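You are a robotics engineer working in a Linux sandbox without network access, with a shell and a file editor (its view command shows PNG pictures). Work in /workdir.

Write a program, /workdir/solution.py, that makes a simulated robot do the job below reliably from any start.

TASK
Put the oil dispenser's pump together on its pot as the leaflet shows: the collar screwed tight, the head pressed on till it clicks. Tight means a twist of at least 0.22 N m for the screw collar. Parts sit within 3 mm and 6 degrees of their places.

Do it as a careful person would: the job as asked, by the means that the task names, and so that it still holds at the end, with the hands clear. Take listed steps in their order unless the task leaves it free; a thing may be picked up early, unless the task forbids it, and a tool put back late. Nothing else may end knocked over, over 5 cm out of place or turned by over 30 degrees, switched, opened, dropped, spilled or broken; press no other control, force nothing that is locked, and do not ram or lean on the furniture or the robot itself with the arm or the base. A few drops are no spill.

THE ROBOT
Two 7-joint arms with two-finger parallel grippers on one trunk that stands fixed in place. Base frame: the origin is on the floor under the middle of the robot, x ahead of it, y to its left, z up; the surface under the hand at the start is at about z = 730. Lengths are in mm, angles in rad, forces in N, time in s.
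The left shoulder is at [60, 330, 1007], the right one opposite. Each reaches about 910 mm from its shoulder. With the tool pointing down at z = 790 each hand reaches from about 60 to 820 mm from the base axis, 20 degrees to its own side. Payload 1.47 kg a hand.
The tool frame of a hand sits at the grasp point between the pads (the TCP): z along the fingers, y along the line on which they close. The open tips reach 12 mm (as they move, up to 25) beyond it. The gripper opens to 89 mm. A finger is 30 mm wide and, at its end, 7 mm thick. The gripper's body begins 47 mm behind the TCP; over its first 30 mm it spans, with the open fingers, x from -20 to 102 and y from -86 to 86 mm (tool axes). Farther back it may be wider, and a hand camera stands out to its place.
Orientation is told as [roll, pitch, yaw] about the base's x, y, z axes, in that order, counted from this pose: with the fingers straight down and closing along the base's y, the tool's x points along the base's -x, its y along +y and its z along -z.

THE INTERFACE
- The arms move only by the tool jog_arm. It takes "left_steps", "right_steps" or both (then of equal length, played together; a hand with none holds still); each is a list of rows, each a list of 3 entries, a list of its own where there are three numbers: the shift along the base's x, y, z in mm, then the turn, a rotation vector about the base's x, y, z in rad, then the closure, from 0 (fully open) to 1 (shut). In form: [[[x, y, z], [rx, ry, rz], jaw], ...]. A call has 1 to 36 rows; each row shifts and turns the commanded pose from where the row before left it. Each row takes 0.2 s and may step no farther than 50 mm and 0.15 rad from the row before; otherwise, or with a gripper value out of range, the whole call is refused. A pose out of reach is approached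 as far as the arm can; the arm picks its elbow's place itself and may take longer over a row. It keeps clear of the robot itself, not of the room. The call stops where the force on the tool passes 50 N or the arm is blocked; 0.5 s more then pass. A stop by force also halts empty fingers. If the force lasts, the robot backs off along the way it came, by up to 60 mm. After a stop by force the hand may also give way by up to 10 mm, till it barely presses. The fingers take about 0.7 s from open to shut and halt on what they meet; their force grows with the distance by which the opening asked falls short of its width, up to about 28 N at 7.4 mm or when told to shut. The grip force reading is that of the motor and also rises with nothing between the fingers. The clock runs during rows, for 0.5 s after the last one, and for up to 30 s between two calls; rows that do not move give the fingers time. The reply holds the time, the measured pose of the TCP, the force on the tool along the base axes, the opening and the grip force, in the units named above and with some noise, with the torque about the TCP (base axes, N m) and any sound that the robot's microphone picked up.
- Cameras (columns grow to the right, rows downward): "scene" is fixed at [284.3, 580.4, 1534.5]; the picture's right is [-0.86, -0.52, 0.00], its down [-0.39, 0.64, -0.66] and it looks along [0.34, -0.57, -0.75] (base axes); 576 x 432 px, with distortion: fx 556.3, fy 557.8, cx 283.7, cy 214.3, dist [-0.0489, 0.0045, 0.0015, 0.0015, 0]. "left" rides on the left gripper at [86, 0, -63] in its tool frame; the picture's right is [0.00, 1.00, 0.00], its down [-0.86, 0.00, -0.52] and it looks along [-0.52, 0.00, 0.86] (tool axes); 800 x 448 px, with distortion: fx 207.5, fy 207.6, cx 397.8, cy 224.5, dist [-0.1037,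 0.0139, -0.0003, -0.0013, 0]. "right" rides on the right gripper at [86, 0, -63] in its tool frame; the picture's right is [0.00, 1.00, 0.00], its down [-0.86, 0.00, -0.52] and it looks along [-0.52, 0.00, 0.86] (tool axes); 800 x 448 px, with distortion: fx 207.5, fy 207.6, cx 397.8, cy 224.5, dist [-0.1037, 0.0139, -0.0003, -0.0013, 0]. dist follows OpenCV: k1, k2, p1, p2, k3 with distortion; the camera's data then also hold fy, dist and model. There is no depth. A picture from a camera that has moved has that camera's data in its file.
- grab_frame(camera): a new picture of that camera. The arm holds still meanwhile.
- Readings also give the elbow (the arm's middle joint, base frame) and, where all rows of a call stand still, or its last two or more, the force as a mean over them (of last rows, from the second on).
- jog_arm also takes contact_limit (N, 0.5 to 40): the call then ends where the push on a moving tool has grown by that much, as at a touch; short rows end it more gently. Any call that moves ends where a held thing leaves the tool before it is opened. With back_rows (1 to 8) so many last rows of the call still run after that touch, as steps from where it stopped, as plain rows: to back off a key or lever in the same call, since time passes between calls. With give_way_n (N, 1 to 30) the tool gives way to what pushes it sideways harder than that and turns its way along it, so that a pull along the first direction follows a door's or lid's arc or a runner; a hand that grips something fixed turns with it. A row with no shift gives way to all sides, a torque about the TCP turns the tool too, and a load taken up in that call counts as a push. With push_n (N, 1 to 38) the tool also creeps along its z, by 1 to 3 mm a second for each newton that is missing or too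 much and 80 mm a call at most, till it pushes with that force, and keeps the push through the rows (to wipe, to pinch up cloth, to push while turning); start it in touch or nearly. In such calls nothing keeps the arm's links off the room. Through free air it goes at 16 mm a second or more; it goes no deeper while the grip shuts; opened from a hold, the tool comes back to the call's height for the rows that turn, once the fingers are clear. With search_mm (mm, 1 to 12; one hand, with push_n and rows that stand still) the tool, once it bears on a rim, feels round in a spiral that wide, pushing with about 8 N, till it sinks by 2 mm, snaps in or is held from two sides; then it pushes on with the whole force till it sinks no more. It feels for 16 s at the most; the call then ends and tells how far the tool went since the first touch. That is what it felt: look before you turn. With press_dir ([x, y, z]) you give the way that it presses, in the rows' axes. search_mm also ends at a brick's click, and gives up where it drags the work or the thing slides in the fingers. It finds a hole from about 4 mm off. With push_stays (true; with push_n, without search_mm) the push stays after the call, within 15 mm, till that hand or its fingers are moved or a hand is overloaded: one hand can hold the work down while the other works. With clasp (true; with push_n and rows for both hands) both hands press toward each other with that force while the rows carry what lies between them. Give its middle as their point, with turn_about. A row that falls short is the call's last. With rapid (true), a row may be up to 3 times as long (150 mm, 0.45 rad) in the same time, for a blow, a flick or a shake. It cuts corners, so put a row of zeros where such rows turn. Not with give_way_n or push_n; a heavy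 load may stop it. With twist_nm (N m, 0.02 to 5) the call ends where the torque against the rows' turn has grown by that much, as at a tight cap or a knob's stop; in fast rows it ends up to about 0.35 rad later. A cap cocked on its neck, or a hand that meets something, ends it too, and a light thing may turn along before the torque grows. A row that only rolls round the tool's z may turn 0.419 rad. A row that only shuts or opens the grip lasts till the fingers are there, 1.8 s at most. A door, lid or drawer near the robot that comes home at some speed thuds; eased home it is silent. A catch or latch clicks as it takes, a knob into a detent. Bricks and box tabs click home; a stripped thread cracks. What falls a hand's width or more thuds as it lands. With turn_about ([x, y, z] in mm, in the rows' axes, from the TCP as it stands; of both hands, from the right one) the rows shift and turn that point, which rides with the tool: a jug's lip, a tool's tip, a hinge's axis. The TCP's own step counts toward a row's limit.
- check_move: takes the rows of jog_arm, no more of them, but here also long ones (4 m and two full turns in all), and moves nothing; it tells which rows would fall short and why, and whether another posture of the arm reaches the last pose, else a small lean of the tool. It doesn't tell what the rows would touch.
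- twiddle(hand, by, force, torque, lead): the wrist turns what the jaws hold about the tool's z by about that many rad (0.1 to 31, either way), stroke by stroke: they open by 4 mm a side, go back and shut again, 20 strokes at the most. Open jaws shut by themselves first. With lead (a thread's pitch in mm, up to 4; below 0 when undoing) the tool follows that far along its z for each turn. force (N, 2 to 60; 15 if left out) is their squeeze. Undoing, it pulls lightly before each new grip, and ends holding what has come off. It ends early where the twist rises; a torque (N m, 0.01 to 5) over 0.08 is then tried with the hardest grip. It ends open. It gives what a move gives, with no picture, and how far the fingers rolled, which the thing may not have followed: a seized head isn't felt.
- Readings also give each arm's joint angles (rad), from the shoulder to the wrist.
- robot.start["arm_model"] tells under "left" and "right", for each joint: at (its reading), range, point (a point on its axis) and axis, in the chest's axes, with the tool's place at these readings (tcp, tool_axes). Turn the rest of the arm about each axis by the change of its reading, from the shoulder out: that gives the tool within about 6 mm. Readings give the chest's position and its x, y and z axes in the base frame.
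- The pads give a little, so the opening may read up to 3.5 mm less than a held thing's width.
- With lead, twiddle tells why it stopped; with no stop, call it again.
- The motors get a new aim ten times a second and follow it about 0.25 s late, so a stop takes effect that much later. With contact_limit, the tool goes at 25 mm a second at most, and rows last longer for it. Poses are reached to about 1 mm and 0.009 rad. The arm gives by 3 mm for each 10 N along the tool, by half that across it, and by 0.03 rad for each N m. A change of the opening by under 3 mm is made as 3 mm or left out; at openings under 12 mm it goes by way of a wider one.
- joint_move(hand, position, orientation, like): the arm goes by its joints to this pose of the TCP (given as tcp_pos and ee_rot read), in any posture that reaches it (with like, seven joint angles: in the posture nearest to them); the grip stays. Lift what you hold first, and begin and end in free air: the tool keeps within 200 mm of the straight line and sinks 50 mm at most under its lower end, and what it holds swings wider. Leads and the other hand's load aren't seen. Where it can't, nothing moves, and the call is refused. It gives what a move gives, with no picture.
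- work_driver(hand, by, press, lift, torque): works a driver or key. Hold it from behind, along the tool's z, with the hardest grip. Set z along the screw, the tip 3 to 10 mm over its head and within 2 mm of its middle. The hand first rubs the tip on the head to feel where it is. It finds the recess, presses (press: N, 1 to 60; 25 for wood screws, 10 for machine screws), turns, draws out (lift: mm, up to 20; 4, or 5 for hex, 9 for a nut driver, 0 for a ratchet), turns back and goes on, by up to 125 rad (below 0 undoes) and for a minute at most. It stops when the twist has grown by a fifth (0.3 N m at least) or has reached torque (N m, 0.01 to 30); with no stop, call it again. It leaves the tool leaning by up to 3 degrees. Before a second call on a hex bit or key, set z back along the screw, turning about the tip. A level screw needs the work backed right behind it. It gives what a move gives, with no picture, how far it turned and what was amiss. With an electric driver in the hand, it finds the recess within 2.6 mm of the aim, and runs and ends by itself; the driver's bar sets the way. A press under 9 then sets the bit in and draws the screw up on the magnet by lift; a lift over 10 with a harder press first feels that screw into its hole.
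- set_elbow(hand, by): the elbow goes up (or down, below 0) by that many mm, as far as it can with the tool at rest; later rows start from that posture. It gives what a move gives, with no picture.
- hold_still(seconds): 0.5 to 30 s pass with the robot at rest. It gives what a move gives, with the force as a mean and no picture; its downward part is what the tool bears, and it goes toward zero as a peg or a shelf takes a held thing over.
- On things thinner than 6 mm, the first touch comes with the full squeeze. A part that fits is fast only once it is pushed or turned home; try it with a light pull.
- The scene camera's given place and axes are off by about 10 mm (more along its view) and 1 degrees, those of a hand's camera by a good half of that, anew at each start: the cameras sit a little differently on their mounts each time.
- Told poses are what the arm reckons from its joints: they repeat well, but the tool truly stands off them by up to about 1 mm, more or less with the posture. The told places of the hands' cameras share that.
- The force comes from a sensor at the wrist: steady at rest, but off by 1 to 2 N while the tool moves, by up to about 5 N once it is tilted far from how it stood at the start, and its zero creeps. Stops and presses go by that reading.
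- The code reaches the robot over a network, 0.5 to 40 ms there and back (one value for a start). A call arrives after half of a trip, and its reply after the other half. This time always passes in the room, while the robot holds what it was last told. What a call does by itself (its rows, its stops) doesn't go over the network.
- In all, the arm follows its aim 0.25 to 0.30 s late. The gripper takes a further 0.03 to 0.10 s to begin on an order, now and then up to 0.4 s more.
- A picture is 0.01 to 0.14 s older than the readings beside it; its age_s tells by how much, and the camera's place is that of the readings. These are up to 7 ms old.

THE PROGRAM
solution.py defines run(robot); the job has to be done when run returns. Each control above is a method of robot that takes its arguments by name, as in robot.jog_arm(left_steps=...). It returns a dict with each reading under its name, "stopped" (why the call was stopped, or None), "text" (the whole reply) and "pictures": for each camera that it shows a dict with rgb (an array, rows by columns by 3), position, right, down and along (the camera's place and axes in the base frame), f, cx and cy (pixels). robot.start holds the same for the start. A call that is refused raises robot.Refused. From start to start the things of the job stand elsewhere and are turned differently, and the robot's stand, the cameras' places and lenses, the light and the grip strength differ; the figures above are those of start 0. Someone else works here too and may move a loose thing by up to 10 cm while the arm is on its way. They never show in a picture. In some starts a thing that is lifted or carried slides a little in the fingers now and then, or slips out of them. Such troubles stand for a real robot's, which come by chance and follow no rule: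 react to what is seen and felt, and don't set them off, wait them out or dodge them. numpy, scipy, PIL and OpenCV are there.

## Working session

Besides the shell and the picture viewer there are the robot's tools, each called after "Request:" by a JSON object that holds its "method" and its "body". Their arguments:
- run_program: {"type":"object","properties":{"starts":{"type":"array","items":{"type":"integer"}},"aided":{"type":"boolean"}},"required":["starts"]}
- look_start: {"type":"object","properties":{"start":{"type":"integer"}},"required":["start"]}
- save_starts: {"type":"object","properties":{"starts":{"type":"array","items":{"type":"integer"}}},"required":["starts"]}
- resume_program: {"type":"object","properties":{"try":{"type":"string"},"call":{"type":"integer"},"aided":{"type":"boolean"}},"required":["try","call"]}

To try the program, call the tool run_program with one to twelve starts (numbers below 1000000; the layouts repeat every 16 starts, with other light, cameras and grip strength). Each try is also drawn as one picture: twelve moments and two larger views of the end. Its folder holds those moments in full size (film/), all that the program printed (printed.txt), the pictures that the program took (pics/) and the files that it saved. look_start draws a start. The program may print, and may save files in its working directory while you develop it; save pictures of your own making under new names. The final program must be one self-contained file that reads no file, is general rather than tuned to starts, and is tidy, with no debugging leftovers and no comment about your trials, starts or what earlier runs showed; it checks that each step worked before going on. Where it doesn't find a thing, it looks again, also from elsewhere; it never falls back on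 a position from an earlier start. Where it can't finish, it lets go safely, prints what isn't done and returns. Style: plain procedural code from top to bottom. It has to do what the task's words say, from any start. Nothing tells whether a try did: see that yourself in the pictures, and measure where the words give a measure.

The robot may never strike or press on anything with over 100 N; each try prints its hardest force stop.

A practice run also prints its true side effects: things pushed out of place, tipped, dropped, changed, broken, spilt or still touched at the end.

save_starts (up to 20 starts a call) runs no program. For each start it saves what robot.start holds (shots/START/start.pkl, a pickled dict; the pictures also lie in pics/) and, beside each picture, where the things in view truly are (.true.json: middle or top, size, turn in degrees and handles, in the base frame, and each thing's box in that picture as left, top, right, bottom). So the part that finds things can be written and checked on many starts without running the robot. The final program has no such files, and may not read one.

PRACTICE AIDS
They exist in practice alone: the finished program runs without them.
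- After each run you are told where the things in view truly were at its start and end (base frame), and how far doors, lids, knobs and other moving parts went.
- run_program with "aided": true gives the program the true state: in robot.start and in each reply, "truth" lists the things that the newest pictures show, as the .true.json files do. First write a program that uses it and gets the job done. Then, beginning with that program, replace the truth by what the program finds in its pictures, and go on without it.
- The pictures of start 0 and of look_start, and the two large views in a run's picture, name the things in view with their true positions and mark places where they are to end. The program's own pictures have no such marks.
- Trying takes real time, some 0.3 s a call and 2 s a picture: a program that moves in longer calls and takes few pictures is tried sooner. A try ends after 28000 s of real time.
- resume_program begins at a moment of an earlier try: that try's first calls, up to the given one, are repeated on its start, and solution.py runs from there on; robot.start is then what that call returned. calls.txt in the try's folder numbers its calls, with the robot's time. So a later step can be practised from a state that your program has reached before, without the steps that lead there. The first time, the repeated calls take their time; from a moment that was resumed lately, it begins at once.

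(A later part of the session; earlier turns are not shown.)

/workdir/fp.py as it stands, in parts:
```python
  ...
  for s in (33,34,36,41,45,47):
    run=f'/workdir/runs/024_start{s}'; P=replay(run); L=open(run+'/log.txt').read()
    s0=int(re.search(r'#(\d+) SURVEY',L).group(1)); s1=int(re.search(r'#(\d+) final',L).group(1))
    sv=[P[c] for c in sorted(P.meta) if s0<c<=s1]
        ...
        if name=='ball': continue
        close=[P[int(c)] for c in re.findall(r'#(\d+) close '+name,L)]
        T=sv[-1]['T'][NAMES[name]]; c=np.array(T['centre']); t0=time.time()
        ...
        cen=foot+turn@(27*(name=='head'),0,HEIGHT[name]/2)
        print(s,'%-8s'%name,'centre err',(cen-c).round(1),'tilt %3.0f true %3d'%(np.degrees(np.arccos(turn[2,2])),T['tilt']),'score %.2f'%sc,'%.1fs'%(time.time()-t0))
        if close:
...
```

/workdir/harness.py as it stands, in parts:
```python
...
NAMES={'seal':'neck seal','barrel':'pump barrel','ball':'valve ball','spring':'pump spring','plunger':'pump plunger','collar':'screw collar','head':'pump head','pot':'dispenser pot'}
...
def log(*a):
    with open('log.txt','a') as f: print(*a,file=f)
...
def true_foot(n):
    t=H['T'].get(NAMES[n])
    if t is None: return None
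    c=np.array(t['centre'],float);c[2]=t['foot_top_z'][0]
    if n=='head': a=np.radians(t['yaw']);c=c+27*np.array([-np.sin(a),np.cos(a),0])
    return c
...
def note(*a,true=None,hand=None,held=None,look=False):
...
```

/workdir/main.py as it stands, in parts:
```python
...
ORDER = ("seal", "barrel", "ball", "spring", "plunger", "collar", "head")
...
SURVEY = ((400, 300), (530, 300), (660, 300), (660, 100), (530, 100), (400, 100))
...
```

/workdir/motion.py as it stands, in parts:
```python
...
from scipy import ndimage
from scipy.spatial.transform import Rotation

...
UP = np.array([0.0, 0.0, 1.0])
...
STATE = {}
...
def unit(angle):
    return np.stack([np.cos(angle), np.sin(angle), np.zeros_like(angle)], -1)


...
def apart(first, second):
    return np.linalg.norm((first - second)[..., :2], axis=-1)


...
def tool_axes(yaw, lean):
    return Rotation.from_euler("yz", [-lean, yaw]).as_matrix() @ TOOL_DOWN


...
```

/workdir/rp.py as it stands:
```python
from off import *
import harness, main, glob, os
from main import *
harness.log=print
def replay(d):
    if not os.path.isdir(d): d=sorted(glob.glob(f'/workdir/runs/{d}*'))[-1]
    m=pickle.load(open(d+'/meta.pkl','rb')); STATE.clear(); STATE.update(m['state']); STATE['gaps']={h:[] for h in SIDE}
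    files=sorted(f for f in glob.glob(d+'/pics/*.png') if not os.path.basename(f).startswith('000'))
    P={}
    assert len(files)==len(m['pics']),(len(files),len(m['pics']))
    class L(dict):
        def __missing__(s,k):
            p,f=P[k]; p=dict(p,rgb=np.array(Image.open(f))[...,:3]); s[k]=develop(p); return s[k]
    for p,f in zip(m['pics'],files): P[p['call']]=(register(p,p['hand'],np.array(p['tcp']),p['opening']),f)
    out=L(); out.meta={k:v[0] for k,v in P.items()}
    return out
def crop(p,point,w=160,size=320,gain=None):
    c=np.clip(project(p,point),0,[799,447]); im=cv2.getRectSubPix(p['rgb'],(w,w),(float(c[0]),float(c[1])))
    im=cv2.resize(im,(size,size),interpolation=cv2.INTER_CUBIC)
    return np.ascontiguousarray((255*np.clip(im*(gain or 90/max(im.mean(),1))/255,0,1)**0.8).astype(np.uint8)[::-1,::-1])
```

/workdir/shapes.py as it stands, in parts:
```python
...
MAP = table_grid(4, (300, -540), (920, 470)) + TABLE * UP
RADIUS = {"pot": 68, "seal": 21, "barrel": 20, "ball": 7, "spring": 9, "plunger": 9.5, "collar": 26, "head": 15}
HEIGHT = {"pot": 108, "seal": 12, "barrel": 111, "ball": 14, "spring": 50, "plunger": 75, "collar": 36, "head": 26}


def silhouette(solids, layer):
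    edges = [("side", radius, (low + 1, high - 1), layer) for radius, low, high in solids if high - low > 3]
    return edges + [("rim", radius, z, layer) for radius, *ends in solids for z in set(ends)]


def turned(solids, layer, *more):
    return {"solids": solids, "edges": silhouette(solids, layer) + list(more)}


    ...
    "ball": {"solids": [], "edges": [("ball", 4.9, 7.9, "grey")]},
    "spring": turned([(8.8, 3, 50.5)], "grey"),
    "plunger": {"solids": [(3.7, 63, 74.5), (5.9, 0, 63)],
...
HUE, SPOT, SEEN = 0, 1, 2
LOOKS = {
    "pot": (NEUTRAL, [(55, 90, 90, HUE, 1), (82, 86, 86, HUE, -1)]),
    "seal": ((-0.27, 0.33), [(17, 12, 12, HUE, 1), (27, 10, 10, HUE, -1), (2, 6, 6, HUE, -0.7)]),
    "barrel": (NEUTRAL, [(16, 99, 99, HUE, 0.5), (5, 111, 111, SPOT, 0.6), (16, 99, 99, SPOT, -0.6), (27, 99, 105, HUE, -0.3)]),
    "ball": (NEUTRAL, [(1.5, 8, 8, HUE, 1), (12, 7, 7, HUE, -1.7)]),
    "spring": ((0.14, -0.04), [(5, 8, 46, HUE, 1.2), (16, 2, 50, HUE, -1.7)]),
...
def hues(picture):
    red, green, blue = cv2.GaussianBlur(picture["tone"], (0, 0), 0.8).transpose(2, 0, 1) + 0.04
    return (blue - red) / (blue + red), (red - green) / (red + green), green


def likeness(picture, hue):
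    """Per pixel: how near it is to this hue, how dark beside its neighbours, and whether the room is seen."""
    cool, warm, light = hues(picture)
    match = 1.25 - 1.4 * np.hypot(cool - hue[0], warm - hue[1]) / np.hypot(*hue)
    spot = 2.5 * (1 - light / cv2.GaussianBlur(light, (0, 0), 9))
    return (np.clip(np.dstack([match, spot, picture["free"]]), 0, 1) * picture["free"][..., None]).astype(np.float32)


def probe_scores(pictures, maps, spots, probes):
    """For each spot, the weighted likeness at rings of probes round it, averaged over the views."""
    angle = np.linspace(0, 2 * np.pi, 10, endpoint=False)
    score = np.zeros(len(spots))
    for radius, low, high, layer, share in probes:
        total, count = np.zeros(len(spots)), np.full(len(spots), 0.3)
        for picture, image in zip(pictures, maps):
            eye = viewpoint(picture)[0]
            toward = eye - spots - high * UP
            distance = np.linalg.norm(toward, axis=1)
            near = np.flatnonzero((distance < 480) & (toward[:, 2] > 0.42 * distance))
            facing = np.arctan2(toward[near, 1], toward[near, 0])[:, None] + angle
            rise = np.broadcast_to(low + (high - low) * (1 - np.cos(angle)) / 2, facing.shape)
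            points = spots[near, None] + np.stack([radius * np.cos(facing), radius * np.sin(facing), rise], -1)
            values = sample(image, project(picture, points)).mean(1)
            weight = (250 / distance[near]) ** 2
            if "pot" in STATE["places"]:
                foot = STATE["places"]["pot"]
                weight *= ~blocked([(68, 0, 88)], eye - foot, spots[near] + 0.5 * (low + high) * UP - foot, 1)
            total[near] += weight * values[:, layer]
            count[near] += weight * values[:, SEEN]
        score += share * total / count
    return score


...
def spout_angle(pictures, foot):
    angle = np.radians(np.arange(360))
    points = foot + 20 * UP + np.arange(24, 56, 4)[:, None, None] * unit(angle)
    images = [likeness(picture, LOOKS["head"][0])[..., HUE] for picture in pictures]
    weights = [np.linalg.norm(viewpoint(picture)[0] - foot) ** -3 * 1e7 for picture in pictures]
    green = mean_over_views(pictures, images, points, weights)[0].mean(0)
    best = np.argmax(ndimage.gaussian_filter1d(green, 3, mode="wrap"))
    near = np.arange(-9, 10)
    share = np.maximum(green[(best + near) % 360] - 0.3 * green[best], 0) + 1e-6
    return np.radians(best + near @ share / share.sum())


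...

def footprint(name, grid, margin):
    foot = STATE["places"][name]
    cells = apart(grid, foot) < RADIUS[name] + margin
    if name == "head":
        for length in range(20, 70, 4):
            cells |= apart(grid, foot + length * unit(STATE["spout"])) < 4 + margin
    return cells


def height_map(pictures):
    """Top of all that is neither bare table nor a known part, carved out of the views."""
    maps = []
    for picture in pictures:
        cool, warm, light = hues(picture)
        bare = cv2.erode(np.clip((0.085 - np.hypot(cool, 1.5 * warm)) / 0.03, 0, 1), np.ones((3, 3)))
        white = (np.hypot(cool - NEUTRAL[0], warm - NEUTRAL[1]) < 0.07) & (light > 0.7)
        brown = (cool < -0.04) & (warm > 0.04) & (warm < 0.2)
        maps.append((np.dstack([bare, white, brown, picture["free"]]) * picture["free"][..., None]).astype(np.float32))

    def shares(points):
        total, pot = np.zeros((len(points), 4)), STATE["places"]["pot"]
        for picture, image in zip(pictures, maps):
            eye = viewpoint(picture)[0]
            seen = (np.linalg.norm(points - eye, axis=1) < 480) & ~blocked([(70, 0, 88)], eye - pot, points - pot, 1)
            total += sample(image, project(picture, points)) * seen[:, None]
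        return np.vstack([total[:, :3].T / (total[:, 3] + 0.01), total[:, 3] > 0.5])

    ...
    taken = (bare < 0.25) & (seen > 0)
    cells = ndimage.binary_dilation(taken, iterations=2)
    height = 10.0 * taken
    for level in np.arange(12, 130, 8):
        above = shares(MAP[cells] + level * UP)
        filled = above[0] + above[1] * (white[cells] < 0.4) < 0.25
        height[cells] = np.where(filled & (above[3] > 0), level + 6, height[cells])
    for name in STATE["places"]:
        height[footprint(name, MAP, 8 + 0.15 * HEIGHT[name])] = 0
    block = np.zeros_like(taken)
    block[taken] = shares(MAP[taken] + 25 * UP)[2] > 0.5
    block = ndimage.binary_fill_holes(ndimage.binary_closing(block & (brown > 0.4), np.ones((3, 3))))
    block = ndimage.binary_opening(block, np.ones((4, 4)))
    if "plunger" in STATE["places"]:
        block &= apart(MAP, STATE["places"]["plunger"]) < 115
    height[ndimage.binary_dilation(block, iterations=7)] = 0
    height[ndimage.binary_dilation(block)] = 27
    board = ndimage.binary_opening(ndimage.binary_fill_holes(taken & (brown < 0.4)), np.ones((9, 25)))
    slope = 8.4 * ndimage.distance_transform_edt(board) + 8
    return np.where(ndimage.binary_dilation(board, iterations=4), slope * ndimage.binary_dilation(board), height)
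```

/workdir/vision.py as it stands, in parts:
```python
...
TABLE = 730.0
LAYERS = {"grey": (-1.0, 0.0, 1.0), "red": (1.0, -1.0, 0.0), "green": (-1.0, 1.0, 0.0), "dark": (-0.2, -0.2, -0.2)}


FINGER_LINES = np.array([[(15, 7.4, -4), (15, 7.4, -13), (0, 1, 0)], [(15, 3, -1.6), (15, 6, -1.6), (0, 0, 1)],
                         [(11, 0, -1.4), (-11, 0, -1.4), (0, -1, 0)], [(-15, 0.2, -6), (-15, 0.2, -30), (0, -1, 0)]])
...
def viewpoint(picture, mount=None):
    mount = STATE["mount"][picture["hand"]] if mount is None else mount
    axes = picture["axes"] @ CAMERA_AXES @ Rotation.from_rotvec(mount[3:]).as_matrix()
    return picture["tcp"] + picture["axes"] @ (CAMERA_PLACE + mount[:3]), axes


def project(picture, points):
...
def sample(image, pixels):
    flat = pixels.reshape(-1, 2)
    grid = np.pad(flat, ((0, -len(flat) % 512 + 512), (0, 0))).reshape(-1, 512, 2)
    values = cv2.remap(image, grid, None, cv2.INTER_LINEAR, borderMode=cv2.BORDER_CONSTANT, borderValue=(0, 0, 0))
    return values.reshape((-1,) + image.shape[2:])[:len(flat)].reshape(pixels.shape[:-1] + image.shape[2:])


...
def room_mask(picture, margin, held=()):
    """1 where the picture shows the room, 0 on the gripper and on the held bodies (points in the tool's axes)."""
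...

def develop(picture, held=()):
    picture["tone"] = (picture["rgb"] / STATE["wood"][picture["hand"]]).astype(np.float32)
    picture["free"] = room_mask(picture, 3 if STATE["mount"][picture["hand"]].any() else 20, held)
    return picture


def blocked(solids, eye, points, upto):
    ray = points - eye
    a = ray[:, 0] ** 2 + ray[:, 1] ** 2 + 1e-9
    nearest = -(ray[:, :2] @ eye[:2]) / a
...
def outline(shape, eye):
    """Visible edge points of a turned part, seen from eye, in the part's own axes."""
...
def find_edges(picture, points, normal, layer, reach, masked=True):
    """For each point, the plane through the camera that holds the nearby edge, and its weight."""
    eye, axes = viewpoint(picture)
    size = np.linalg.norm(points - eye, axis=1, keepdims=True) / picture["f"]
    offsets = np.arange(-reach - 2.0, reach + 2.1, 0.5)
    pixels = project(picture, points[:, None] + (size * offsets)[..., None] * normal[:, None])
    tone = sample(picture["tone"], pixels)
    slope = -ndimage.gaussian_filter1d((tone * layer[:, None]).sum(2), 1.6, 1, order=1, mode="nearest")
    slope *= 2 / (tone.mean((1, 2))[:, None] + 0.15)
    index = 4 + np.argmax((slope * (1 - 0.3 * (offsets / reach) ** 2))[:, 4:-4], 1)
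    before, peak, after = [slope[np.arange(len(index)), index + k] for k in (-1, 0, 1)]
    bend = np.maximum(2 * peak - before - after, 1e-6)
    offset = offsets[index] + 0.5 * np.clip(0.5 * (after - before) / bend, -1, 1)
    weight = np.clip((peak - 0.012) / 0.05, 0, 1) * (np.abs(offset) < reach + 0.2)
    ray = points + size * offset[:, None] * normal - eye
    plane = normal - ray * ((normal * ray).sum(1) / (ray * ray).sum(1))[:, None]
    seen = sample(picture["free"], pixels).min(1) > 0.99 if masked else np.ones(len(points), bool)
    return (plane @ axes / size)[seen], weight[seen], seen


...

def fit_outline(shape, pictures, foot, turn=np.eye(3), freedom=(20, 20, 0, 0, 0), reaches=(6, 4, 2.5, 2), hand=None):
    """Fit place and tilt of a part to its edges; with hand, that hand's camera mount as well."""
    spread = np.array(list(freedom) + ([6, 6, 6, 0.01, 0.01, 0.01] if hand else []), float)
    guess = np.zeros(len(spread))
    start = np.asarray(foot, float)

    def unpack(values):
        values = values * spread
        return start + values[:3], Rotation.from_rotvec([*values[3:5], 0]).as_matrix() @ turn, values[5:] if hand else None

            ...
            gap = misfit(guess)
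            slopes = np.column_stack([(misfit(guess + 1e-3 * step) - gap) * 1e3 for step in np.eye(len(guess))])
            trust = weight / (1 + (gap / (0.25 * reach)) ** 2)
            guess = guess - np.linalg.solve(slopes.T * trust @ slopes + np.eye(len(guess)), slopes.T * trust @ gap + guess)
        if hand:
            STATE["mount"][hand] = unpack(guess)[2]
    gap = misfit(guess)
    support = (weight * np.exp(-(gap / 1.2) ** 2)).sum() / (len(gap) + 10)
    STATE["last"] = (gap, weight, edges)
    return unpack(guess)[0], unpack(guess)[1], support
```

View /tmp/a.png

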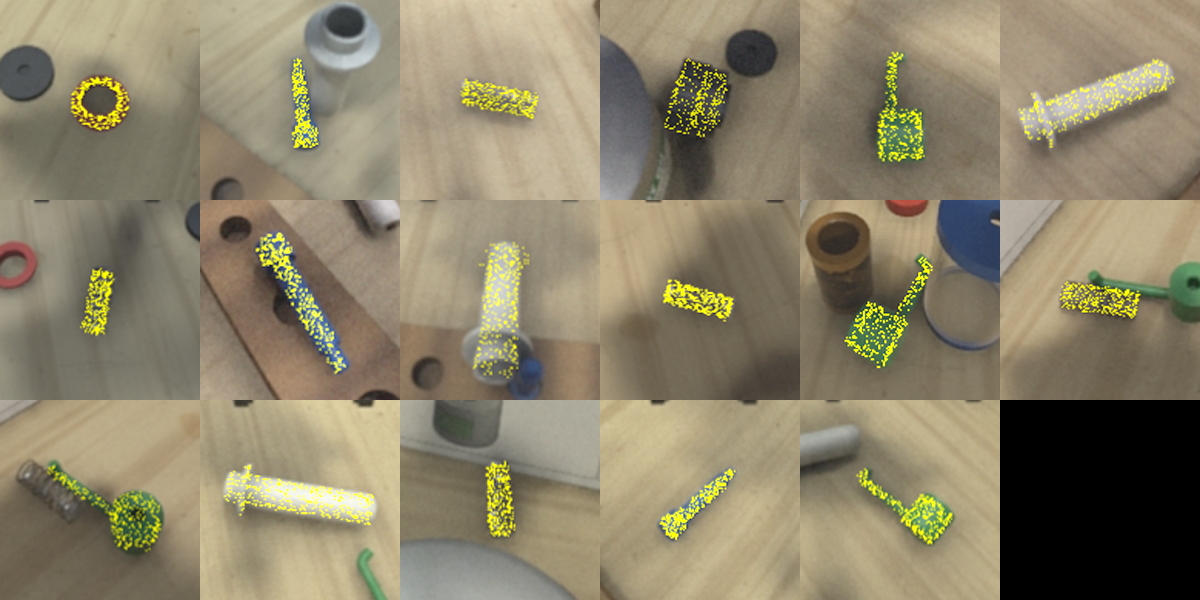

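```bash
cd /workdir && mkdir -p old && cp main.py vision.py shapes.py motion.py old/ && python - <<'E'
import re
v=open('vision.py').read()
v=v.replace('''def develop(picture, held=()):
    picture["tone"] = (picture["rgb"] / STATE["wood"][picture["hand"]]).astype(np.float32)
    picture["free"] = room_mask(picture, 3 if STATE["mount"][picture["hand"]].any() else 20, held)
    return picture
''','''def develop(picture, held=()):
    picture["free"] = room_mask(picture, 3 if STATE["mount"][picture["hand"]].any() else 20, held)
    return picture


def tones(picture):
    """The picture's colours as shares of the table's."""
    return picture["rgb"] / STATE["wood"][picture["hand"]].astype(np.float32)
''')
v=v.replace('tone = sample(picture["tone"], pixels)','tone = sample(tones(picture), pixels)')
v=v.replace('    STATE["last"] = (gap, weight, edges)\n','')
v=v.replace('''def fit_outline(shape, pictures, foot, turn=np.eye(3), freedom''','''def fit_outline(shape, pictures, foot, freedom''')
v=v.replace('Rotation.from_rotvec([*values[3:5], 0]).as_matrix() @ turn, values','Rotation.from_rotvec([*values[3:5], 0]).as_matrix(), values')
v=v.replace('''(-0.2, -0.2, -0.2)}


FINGER''','''(-0.2, -0.2, -0.2)}
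FINGER''')
open('vision.py','w').write(v)

s=open('shapes.py').read()
s=s.replace('''cv2.GaussianBlur(picture["tone"], (0, 0), 0.8)''','''cv2.GaussianBlur(tones(picture), (0, 0), 0.8)''')
s=s.replace('''def silhouette(solids, layer):''','''SOLIDS = {"seal": [(20.8, 8, 12), (15, 0, 8)], "barrel": [(20, 96, 99), (12.2, 0, 111)], "ball": [(6, 3, 13)],
          "spring": [(9, 0, 50)], "plunger": [(9.5, 0, 14), (6, 14, 63), (4, 63, 75)],
          "collar": [(26, 0, 20), (24.5, 20, 32), (16, 32, 36)], "head": [(15, 0, 26)]}
SPOUT = np.array([(x, 0, 19) for x in range(14, 66, 2)] + [(66, 0, z) for z in (17, 15, 13)], float)


def silhouette(solids, layer):''').replace('''"head": 26}


SOLIDS''','''"head": 26}
SOLIDS''')
s=s.replace('''    "spring": turned([(8.8, 3, 50.5)], "grey"),''','''    "spring": turned([(8.8, 3, 50.5)], "grey"),''')
# smaller maps
s=s.replace('''    return (np.clip(np.dstack([match, spot, picture["free"]]), 0, 1) * picture["free"][..., None]).astype(np.float32)
''','''    return layered(picture, match, spot)
''')
s=s.replace('''def likeness(picture, hue):''','''def layered(picture, *layers):
    """An 8-bit image of these layers, blank on the gripper, with a last layer that tells where the room is seen."""
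    return (255 * np.clip(np.dstack(layers + (picture["free"],)), 0, 1) * picture["free"][..., None]).astype(np.uint8)


def likeness(picture, hue):''')
s=s.replace('''            values = sample(image, project(picture, points)).mean(1)''','''            values = sample(image, project(picture, points)).mean(1) / 255''')
s=s.replace('''    images = [likeness(picture, LOOKS["head"][0])[..., HUE] for picture in pictures]''','''    images = [likeness(picture, LOOKS["head"][0])[..., HUE] for picture in pictures]''')
s=s.replace('''        maps.append((np.dstack([bare, white, brown, picture["free"]]) * picture["free"][..., None]).astype(np.float32))''','''        maps.append(layered(picture, bare, white, brown))''')
s=s.replace('''            total += sample(image, project(picture, points)) * seen[:, None]''','''            total += sample(image, project(picture, points)) * seen[:, None] / 255''')
a=s.index('def footprint'); b=s.index('def height_map')
s=s[:a]+'''def skin(name):
    """Points just under a part's surface and points just outside it, in its own axes."""
    points = np.random.default_rng(0).uniform((-32, -32, -6), (76, 32, HEIGHT[name] + 6), (60000, 3))
    radial, height = np.hypot(points[:, 0], points[:, 1]), points[:, 2]
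    gap = np.min([np.max([radial - radius, low - height, height - high], 0) for radius, low, high in SOLIDS[name]], 0)
    if name == "seal":
        gap = np.maximum(gap, 12.5 - radial)
    if name == "head":
        gap = np.minimum(gap, cKDTree(SPOUT).query(points)[0] - 4)
    return points[(gap > -3) & (gap < -0.5)][:400], points[(gap > 1.5) & (gap < 5)][:500]


def body(name):
    return STATE["places"][name] + skin(name)[0] @ STATE["turns"][name].T


def footprint(name, margin):
    if name == "pot":
        return apart(MAP, STATE["places"]["pot"]) < RADIUS["pot"] + margin
    return ndimage.binary_fill_holes(cKDTree(body(name)[:, :2]).query(MAP[..., :2], distance_upper_bound=99)[0] < margin + 1)


'''+s[b:]
s=s.replace('''        height[footprint(name, MAP, 8 + 0.15 * HEIGHT[name])] = 0''','''        height[footprint(name, 8 + 0.15 * HEIGHT[name])] = 0''')
s=s.replace('''    if "plunger" in STATE["places"]:
        block &= apart(MAP, STATE["places"]["plunger"]) < 115
''','''    if "plunger" in STATE["places"] and STATE["places"]["plunger"][2] > TABLE + 3:
        block &= apart(MAP, STATE["places"]["plunger"]) < 115
''')
s+='''

# ---------------------------------------------------------------- parts that have moved, fallen or slid

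def carve(name, pictures, points):
    """How well all views agree that each point has the part's hue. The pot's lid shares the hue of grey parts."""
    total, count, pot = np.full(len(points), 0.3 * np.log(0.1)), np.full(len(points), 0.3), STATE["places"]["pot"]
    hue = LOOKS[name][0]
    for picture in pictures:
        eye, image = viewpoint(picture)[0], likeness(picture, hue)
        values = sample(cv2.GaussianBlur(image, (0, 0), 1.5) if name == "spring" else image, project(picture, points)) / 255
        hidden = blocked([(69, 0, 89)], eye - pot, points - pot, np.inf if name in GREY else 1)
        distance = np.linalg.norm(points - eye, axis=1)
        weight = values[:, SEEN] * (distance < 450) * ~hidden * 200 / distance
        total += weight * np.log(values[:, HUE] / (values[:, SEEN] + 1e-3) + 0.1)
        count += weight
    return np.exp(total / count)


def blobs(name, pictures, known):
    """Spots that have a part's hue, the likeliest first; those under the known heights count less."""
    levels = np.array([7, 14, 22, 34, 50, 98])
    points = MAP[:, :, None] + levels[:, None] * UP
    volume = carve(name, pictures, points.reshape(-1, 3)).reshape(points.shape[:3])
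    volume[levels < ndimage.maximum_filter(known, 3)[..., None]] *= 0.4
    volume, spots = ndimage.gaussian_filter(volume, (0.8, 0.8, 0)), []
    for _ in range(5):
        spots.append(points.reshape(-1, 3)[np.argmax(volume)])
        volume[apart(MAP, spots[-1]) < 25 + HEIGHT[name] / 2] = 0
    return spots


def find_pose(name, pictures, spot):
    """The score, foot and axes of the pose that best fills the volume carved out round spot."""
    reach = int(HEIGHT[name] / 2) + 60
    low = np.array([spot[0] - reach, spot[1] - reach, TABLE + 1])
    grid = low + 2.0 * np.indices((reach, reach, int(spot[2] - TABLE + reach) // 2)).transpose(1, 2, 3, 0)
    volume = carve(name, pictures, grid.reshape(-1, 3)).reshape(grid.shape[:3])
    inside, outside = skin(name)
    middle = inside.mean(0)
    points = np.vstack([inside, outside]) - middle
    weights = np.r_[np.full(len(inside), 1 / len(inside)), np.full(len(outside), -1 / len(outside))]
    random, turns, centres = np.random.default_rng(0), Rotation.create_group("I"), np.tile(spot, (60, 1))
    for spread in np.geomspace(1, 0.05, 30):
        parents, fresh = np.arange(60).repeat(12), (np.arange(720) % 12 > 0)[:, None]
        centres = centres[parents] + fresh * random.normal(0, (4 + HEIGHT[name] / 10) * spread, (720, 3))
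        turns = Rotation.from_rotvec(fresh * random.normal(0, 0.4 * spread, (720, 3))) * turns[parents]
        axes = turns.as_matrix()
        placed = centres[:, None] + points @ axes.transpose(0, 2, 1)
        scores = ndimage.map_coordinates(volume, ((placed - low) / 2).transpose(2, 0, 1), order=1, cval=0.1) @ weights
        scores -= 0.02 * np.maximum(TABLE - placed[:, :len(inside), 2].min(1), 0)
        scores += 0.02 * np.cos(2 * np.arccos(np.clip(axes[:, 2, 2], -1, 1))) ** 16
        best = 12 * np.arange(60) + scores.reshape(60, 12).argmax(1)
        centres, turns, scores = centres[best], turns[best], scores[best]
    turn = turns[int(np.argmax(scores))].as_matrix()
    return scores.max(), centres[np.argmax(scores)] - turn @ middle, turn


def edge_field(picture):
    """Per pixel the doubled direction of its edge, scaled so that all clear edges count alike."""
    light = np.log(cv2.GaussianBlur(tones(picture), (0, 0), 0.9) + 0.15) @ [[0.33, 1.5, -1], [0.33, -1.5, 0], [0.33, 0, 1]]
    down, across = np.gradient(light, axis=(0, 1))
    power = cv2.dilate((across ** 2 + down ** 2).sum(2), np.ones((5, 5))) + 0.001
    field = np.dstack([(across ** 2 - down ** 2).sum(2), 2 * (across * down).sum(2)])
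    return (field * (room_mask(picture, 1) / power)[..., None]).astype(np.float32)


def from_tool(picture):
    return dict(picture, tcp=np.zeros(3), axes=np.eye(3))


def learn_marks(name, picture):
    """Points on the held part where this picture shows edges, and the edges' directions."""
    shape = turned(SOLIDS[name], "grey", *[("ring", radius, z, "grey") for radius, z in RINGS.get(name, [])])
    if name == "spring":
        shape = {"solids": [], "edges": [("ring", 8.5, z, "grey") for z in np.linspace(0.5, 49.5, 9)]}
    view, axes = from_tool(picture), tool_axes(0, STATE["slant"])
    points, normal, _ = outline(shape, axes @ (viewpoint(view)[0] - STATE["held"]))
    tries = points[:, None] + np.linspace(-1.5, 1.5, 13)[:, None] * normal[:, None]
    pixels = project(view, STATE["held"] + tries @ axes)
    across, down = (pixels[:, -1] - pixels[:, 0]).T
    ways = unit(2 * np.arctan2(down, across))[:, :2]
    match = (sample(edge_field(picture), pixels) * ways[:, None]).sum(2)
    clear = match.max(1) > 0.4
    weights = np.where(clear, 1, 0.3)
    return tries[np.arange(len(tries)), np.where(clear, match.argmax(1), 6)], ways * weights[:, None] / weights.sum()


def track_marks(picture, arm):
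    """The held part's foot and slant, turned about a point arm up its axis; None if it sits as it did."""
    (points, ways), field, view = STATE["marks"], edge_field(picture), from_tool(picture)
    slides = np.stack(np.meshgrid(np.arange(-8.0, 9), 0, np.arange(-10.0, 17)), -1).reshape(-1, 3)
    pivot, fits = STATE["held"] + arm * tool_axes(0, STATE["slant"])[2], []
    for turn in np.arange(-int(0.45 * arm), int(0.45 * arm) + 1) / arm:
        axes = tool_axes(0, STATE["slant"] + turn)
        feet = pivot + slides - arm * axes[2]
        scores = (sample(field, project(view, feet[:, None] + points @ axes)) * ways).sum((1, 2))
        scores -= np.abs(slides) @ (0.004, 0, 0.001) + 0.08 * abs(turn)
        fits.append((scores.max(), STATE["slant"] + turn, feet[np.argmax(scores)]))
    score, slant, foot = max(fits, key=lambda fit: fit[0])
    before = (sample(field, project(view, STATE["held"] + points @ tool_axes(0, STATE["slant"]))) * ways).sum()
    note("track", foot - STATE["held"], np.degrees(slant - STATE["slant"]), score, before)
    return (foot, slant) if score > before + 0.09 else None
'''
s=s.replace('''SPOUT = np.array''','''RINGS = {"seal": [(12.7, 12)], "barrel": [(9.9, 111)], "plunger": [(9.5, 14)], "collar": [(6.5, 36)]}
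GREY = ("barrel", "ball", "spring", "collar")
SPOUT = np.array''')
open('shapes.py','w').write(s)
m=open('motion.py').read()
m=m.replace('from scipy.spatial.transform','from scipy.spatial import cKDTree\nfrom scipy.spatial.transform')
open('motion.py','w').write(m)
E
grep -n "tone\"\]" *.py; for d in runs/02[13]*; do grep -E "peck|put " $d/log.txt | awk '/peck/{n++} /put /{printf "%s:%d ",$3,n; n=0} END{print ""}'; done
```

```text
seal:2 barrel:1 ball:1 spring:1 plunger:1 collar:2 head:1 
seal:8 barrel:1 ball:1 spring:1 plunger:1 collar:2 head:10 
seal:1 barrel:1 
seal:1 barrel:1 ball:1 spring:1 plunger:1 collar:2 head:1 
seal:19 
seal:19 
seal:1 barrel:1 ball:1 spring:1 
seal:1 barrel:1 ball:1 spring:1 plunger:1 collar:2 head:1 
seal:1 barrel:2 ball:1 spring:1 plunger:1 collar:3 head:1 
seal:1 barrel:2 ball:1 
seal:1 barrel:2 ball:1 spring:19 
seal:1 barrel:2 
seal:9 barrel:1 ball:1 spring:1 plunger:4 collar:2 head:1 

seal:1 barrel:1 ball:1 spring:1 plunger:3 collar:2 head:2 
seal:1 barrel:1 ball:1 spring:2 plunger:1 collar:20 
seal:1 barrel:1 ball:1 spring:4 plunger:1 collar:2 head:1 
seal:1 barrel:1 ball:1 spring:1 plunger:1 collar:4 head:1 
```

```bash
cd /workdir && cat > /tmp/fp2.py <<'E'
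from rp import *
import re,time,builtins
for s in [int(a) for a in sys.argv[1:]]:
    run=f'/workdir/runs/024_start{s}'; P=replay(run); L=open(run+'/log.txt').read()
    s0=int(re.search(r'#(\d+) SURVEY',L).group(1)); s1=int(re.search(r'#(\d+) final',L).group(1))
    sv=[P[c] for c in sorted(P.meta) if s0<c<=s1]; TT=sv[-1]['T']
    for name in ORDER:
        close=[P[int(c)] for c in re.findall(r'#(\d+) close '+name,L)]
        T=TT[NAMES[name]]; c=np.array(T['centre']); t0=time.time()
        known=np.maximum(STATE['heights'],88*footprint('pot',2))
        for o in ORDER:
            if o!=name: t=TT[NAMES[o]]; known=np.maximum(known,(t['foot_top_z'][1]-730)*(apart(MAP,np.array(t['centre']))<RADIUS[o]+4))
        B=blobs(name,sv,known); R=[find_pose(name,sv,b) for b in B[:3]]
        cen=lambda r:r[1]+r[2]@(27*(name=='head'),0,HEIGHT[name]/2)
        k=int(np.argmax([r[0] for r in R]))
        r=R[k]
        print(s,'%-8s'%name,'blobs',[int(apart(b,c)) for b in B],' '.join('%.2f'%r[0] for r in R),'err',(cen(r)-c).round(0),'tilt %3.0f true %3d'%(np.degrees(np.arccos(r[2][2,2])),T['tilt']),'%.0fs'%(time.time()-t0),flush=True)
import resource; print(resource.getrusage(resource.RUSAGE_SELF).ru_maxrss/1000,'MB')
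E
(python /tmp/fp2.py 33 34 36 > /tmp/o1.txt 2>&1 &  python /tmp/fp2.py 41 45 47 > /tmp/o2.txt 2>&1; wait); cat /tmp/o1.txt /tmp/o2.txt
```

```text
33 seal     blobs [16, 15, 357, 287, 321] 0.54 0.54 0.17 err [-0.  0.  1.] tilt 179 true 180 11s
33 barrel   blobs [11, 258, 217, 291, 556] 0.20 0.18 0.17 err [ 4. -1. 10.] tilt 175 true   0 25s
33 ball     blobs [233, 309, 272, 349, 214] 0.27 0.15 0.14 err [-136.  189.   43.] tilt  90 true   1 17s
33 spring   blobs [117, 65, 164, 31, 118] 0.14 0.15 0.15 err [-16.  60. 106.] tilt  88 true   0 20s
33 plunger  blobs [22, 648, 375, 485, 194] 0.50 0.20 0.17 err [0. 0. 0.] tilt  94 true  94 17s
33 collar   blobs [8, 285, 267, 260, 320] 0.50 0.15 0.15 err [2. 0. 2.] tilt   1 true   0 16s
33 head     blobs [25, 15, 841, 833, 834] 0.41 0.40 0.17 err [ 0. -1.  6.] tilt 171 true   0 15s
34 seal     blobs [17, 15, 480, 503, 170] 0.51 0.51 0.07 err [ 0. -0. -0.] tilt   1 true   0 15s
34 barrel   blobs [13, 265, 272, 343, 471] 0.23 0.17 0.17 err [-1.  1.  5.] tilt   3 true   0 31s
34 ball     blobs [142, 148, 102, 106, 57] 0.15 0.07 0.16 err [  20. -101.   85.] tilt  91 true   2 15s
34 spring   blobs [356, 340, 391, 404, 435] 0.14 0.16 0.13 err [ 298. -148.   63.] tilt  89 true  90 22s
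34 plunger  blobs [2, 582, 554, 316, 468] 0.49 0.14 0.19 err [-0.  0. 10.] tilt   0 true   0 21s
34 collar   blobs [6, 190, 225, 238, 240] 0.44 0.16 0.18 err [1. 1. 1.] tilt  94 true  97 16s
34 head     blobs [21, 19, 231, 260, 600] 0.39 0.45 0.09 err [-0.  0.  2.] tilt  98 true  90 16s
36 seal     blobs [12, 20, 378, 298, 243] 0.49 0.49 0.11 err [ 0. -0. -0.] tilt   2 true   0 7s
36 barrel   blobs [17, 224, 207, 290, 298] 0.43 0.19 0.15 err [1. 1. 0.] tilt  84 true  85 22s
36 ball     blobs [436, 395, 262, 296, 284] 0.32 0.41 0.17 err [ 18. 398.  -1.] tilt  91 true  10 13s
36 spring   blobs [337, 146, 290, 105, 176] 0.34 0.17 0.41 err [-37. 295.   1.] tilt  91 true  90 21s
36 plunger  blobs [32, 33, 495, 192, 431] 0.48 0.48 0.22 err [1. 0. 1.] tilt  93 true  94 23s
36 collar   blobs [12, 216, 187, 159, 210] 0.49 0.38 0.33 err [ 1. -0.  3.] tilt   1 true   0 17s
36 head     blobs [32, 22, 253, 435, 377] 0.37 0.33 0.09 err [-37.  -3.  24.] tilt  89 true   0 14s
457.98 MB
41 seal     blobs [17, 15, 402, 217, 322] 0.56 0.56 0.08 err [ 1. -0.  0.] tilt   2 true   0 13s
41 barrel   blobs [25, 162, 160, 240, 231] 0.39 0.16 0.19 err [0. 1. 4.] tilt 116 true  68 26s
41 ball     blobs [290, 225, 121, 190, 84] 0.43 0.31 0.12 err [-114.  265.   -0.] tilt 179 true   2 15s
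41 spring   blobs [291, 366, 236, 191, 288] 0.28 0.41 0.13 err [-44. 355.   0.] tilt  90 true  90 15s
41 plunger  blobs [2, 77, 157, 134, 569] 0.36 0.17 0.17 err [-0. -0. 12.] tilt   1 true   0 22s
41 collar   blobs [195, 199, 12, 340, 341] 0.38 0.36 0.51 err [1. 0. 3.] tilt   1 true   0 18s
41 head     blobs [38, 972, 956, 946, 337] 0.26 0.18 0.17 err [-3. 37. 21.] tilt  92 true  90 16s
45 seal     blobs [17, 14, 353, 341, 408] 0.58 0.58 0.08 err [ 1. -0.  0.] tilt   2 true   0 11s
45 barrel   blobs [12, 352, 166, 264, 241] 0.19 0.22 0.15 err [   6. -351.  -16.] tilt 123 true   0 27s
45 ball     blobs [124, 436, 379, 299, 393] 0.29 0.16 0.16 err [ 76. 100.  43.] tilt  90 true   1 13s
45 spring   blobs [30, 86, 84, 32, 156] 0.16 0.16 0.18 err [60. 81. 23.] tilt  90 true  90 17s
45 plunger  blobs [2, 515, 179, 190, 198] 0.48 0.22 0.16 err [-1.  0. 14.] tilt   0 true   0 21s
45 collar   blobs [11, 313, 254, 170, 264] 0.42 0.16 0.15 err [1. 0. 3.] tilt   5 true   0 17s
45 head     blobs [27, 138, 14, 346, 243] 0.35 0.09 0.36 err [-0.  4. -2.] tilt  93 true 180 12s
47 seal     blobs [16, 16, 231, 403, 229] 0.58 0.58 0.28 err [-1.  0. -0.] tilt   1 true   0 14s
47 barrel   blobs [31, 415, 477, 390, 544] 0.39 0.15 0.20 err [-0.  1. -0.] tilt  85 true  85 33s
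47 ball     blobs [386, 313, 286, 325, 284] 0.37 0.16 0.18 err [-67. 384.  -1.] tilt  91 true   2 12s
47 spring   blobs [51, 122, 178, 7, 87] 0.14 0.14 0.16 err [ -10. -193.   54.] tilt  91 true  90 19s
47 plunger  blobs [29, 680, 318, 685, 35] 0.51 0.15 0.17 err [ 1.  1. -0.] tilt  94 true  94 19s
47 collar   blobs [9, 270, 282, 276, 320] 0.50 0.33 0.16 err [-0.  0.  2.] tilt   1 true   0 16s
47 head     blobs [22, 30, 591, 277, 434] 0.50 0.40 0.09 err [0. 0. 1.] tilt  92 true  90 18s
468.216 MB
```

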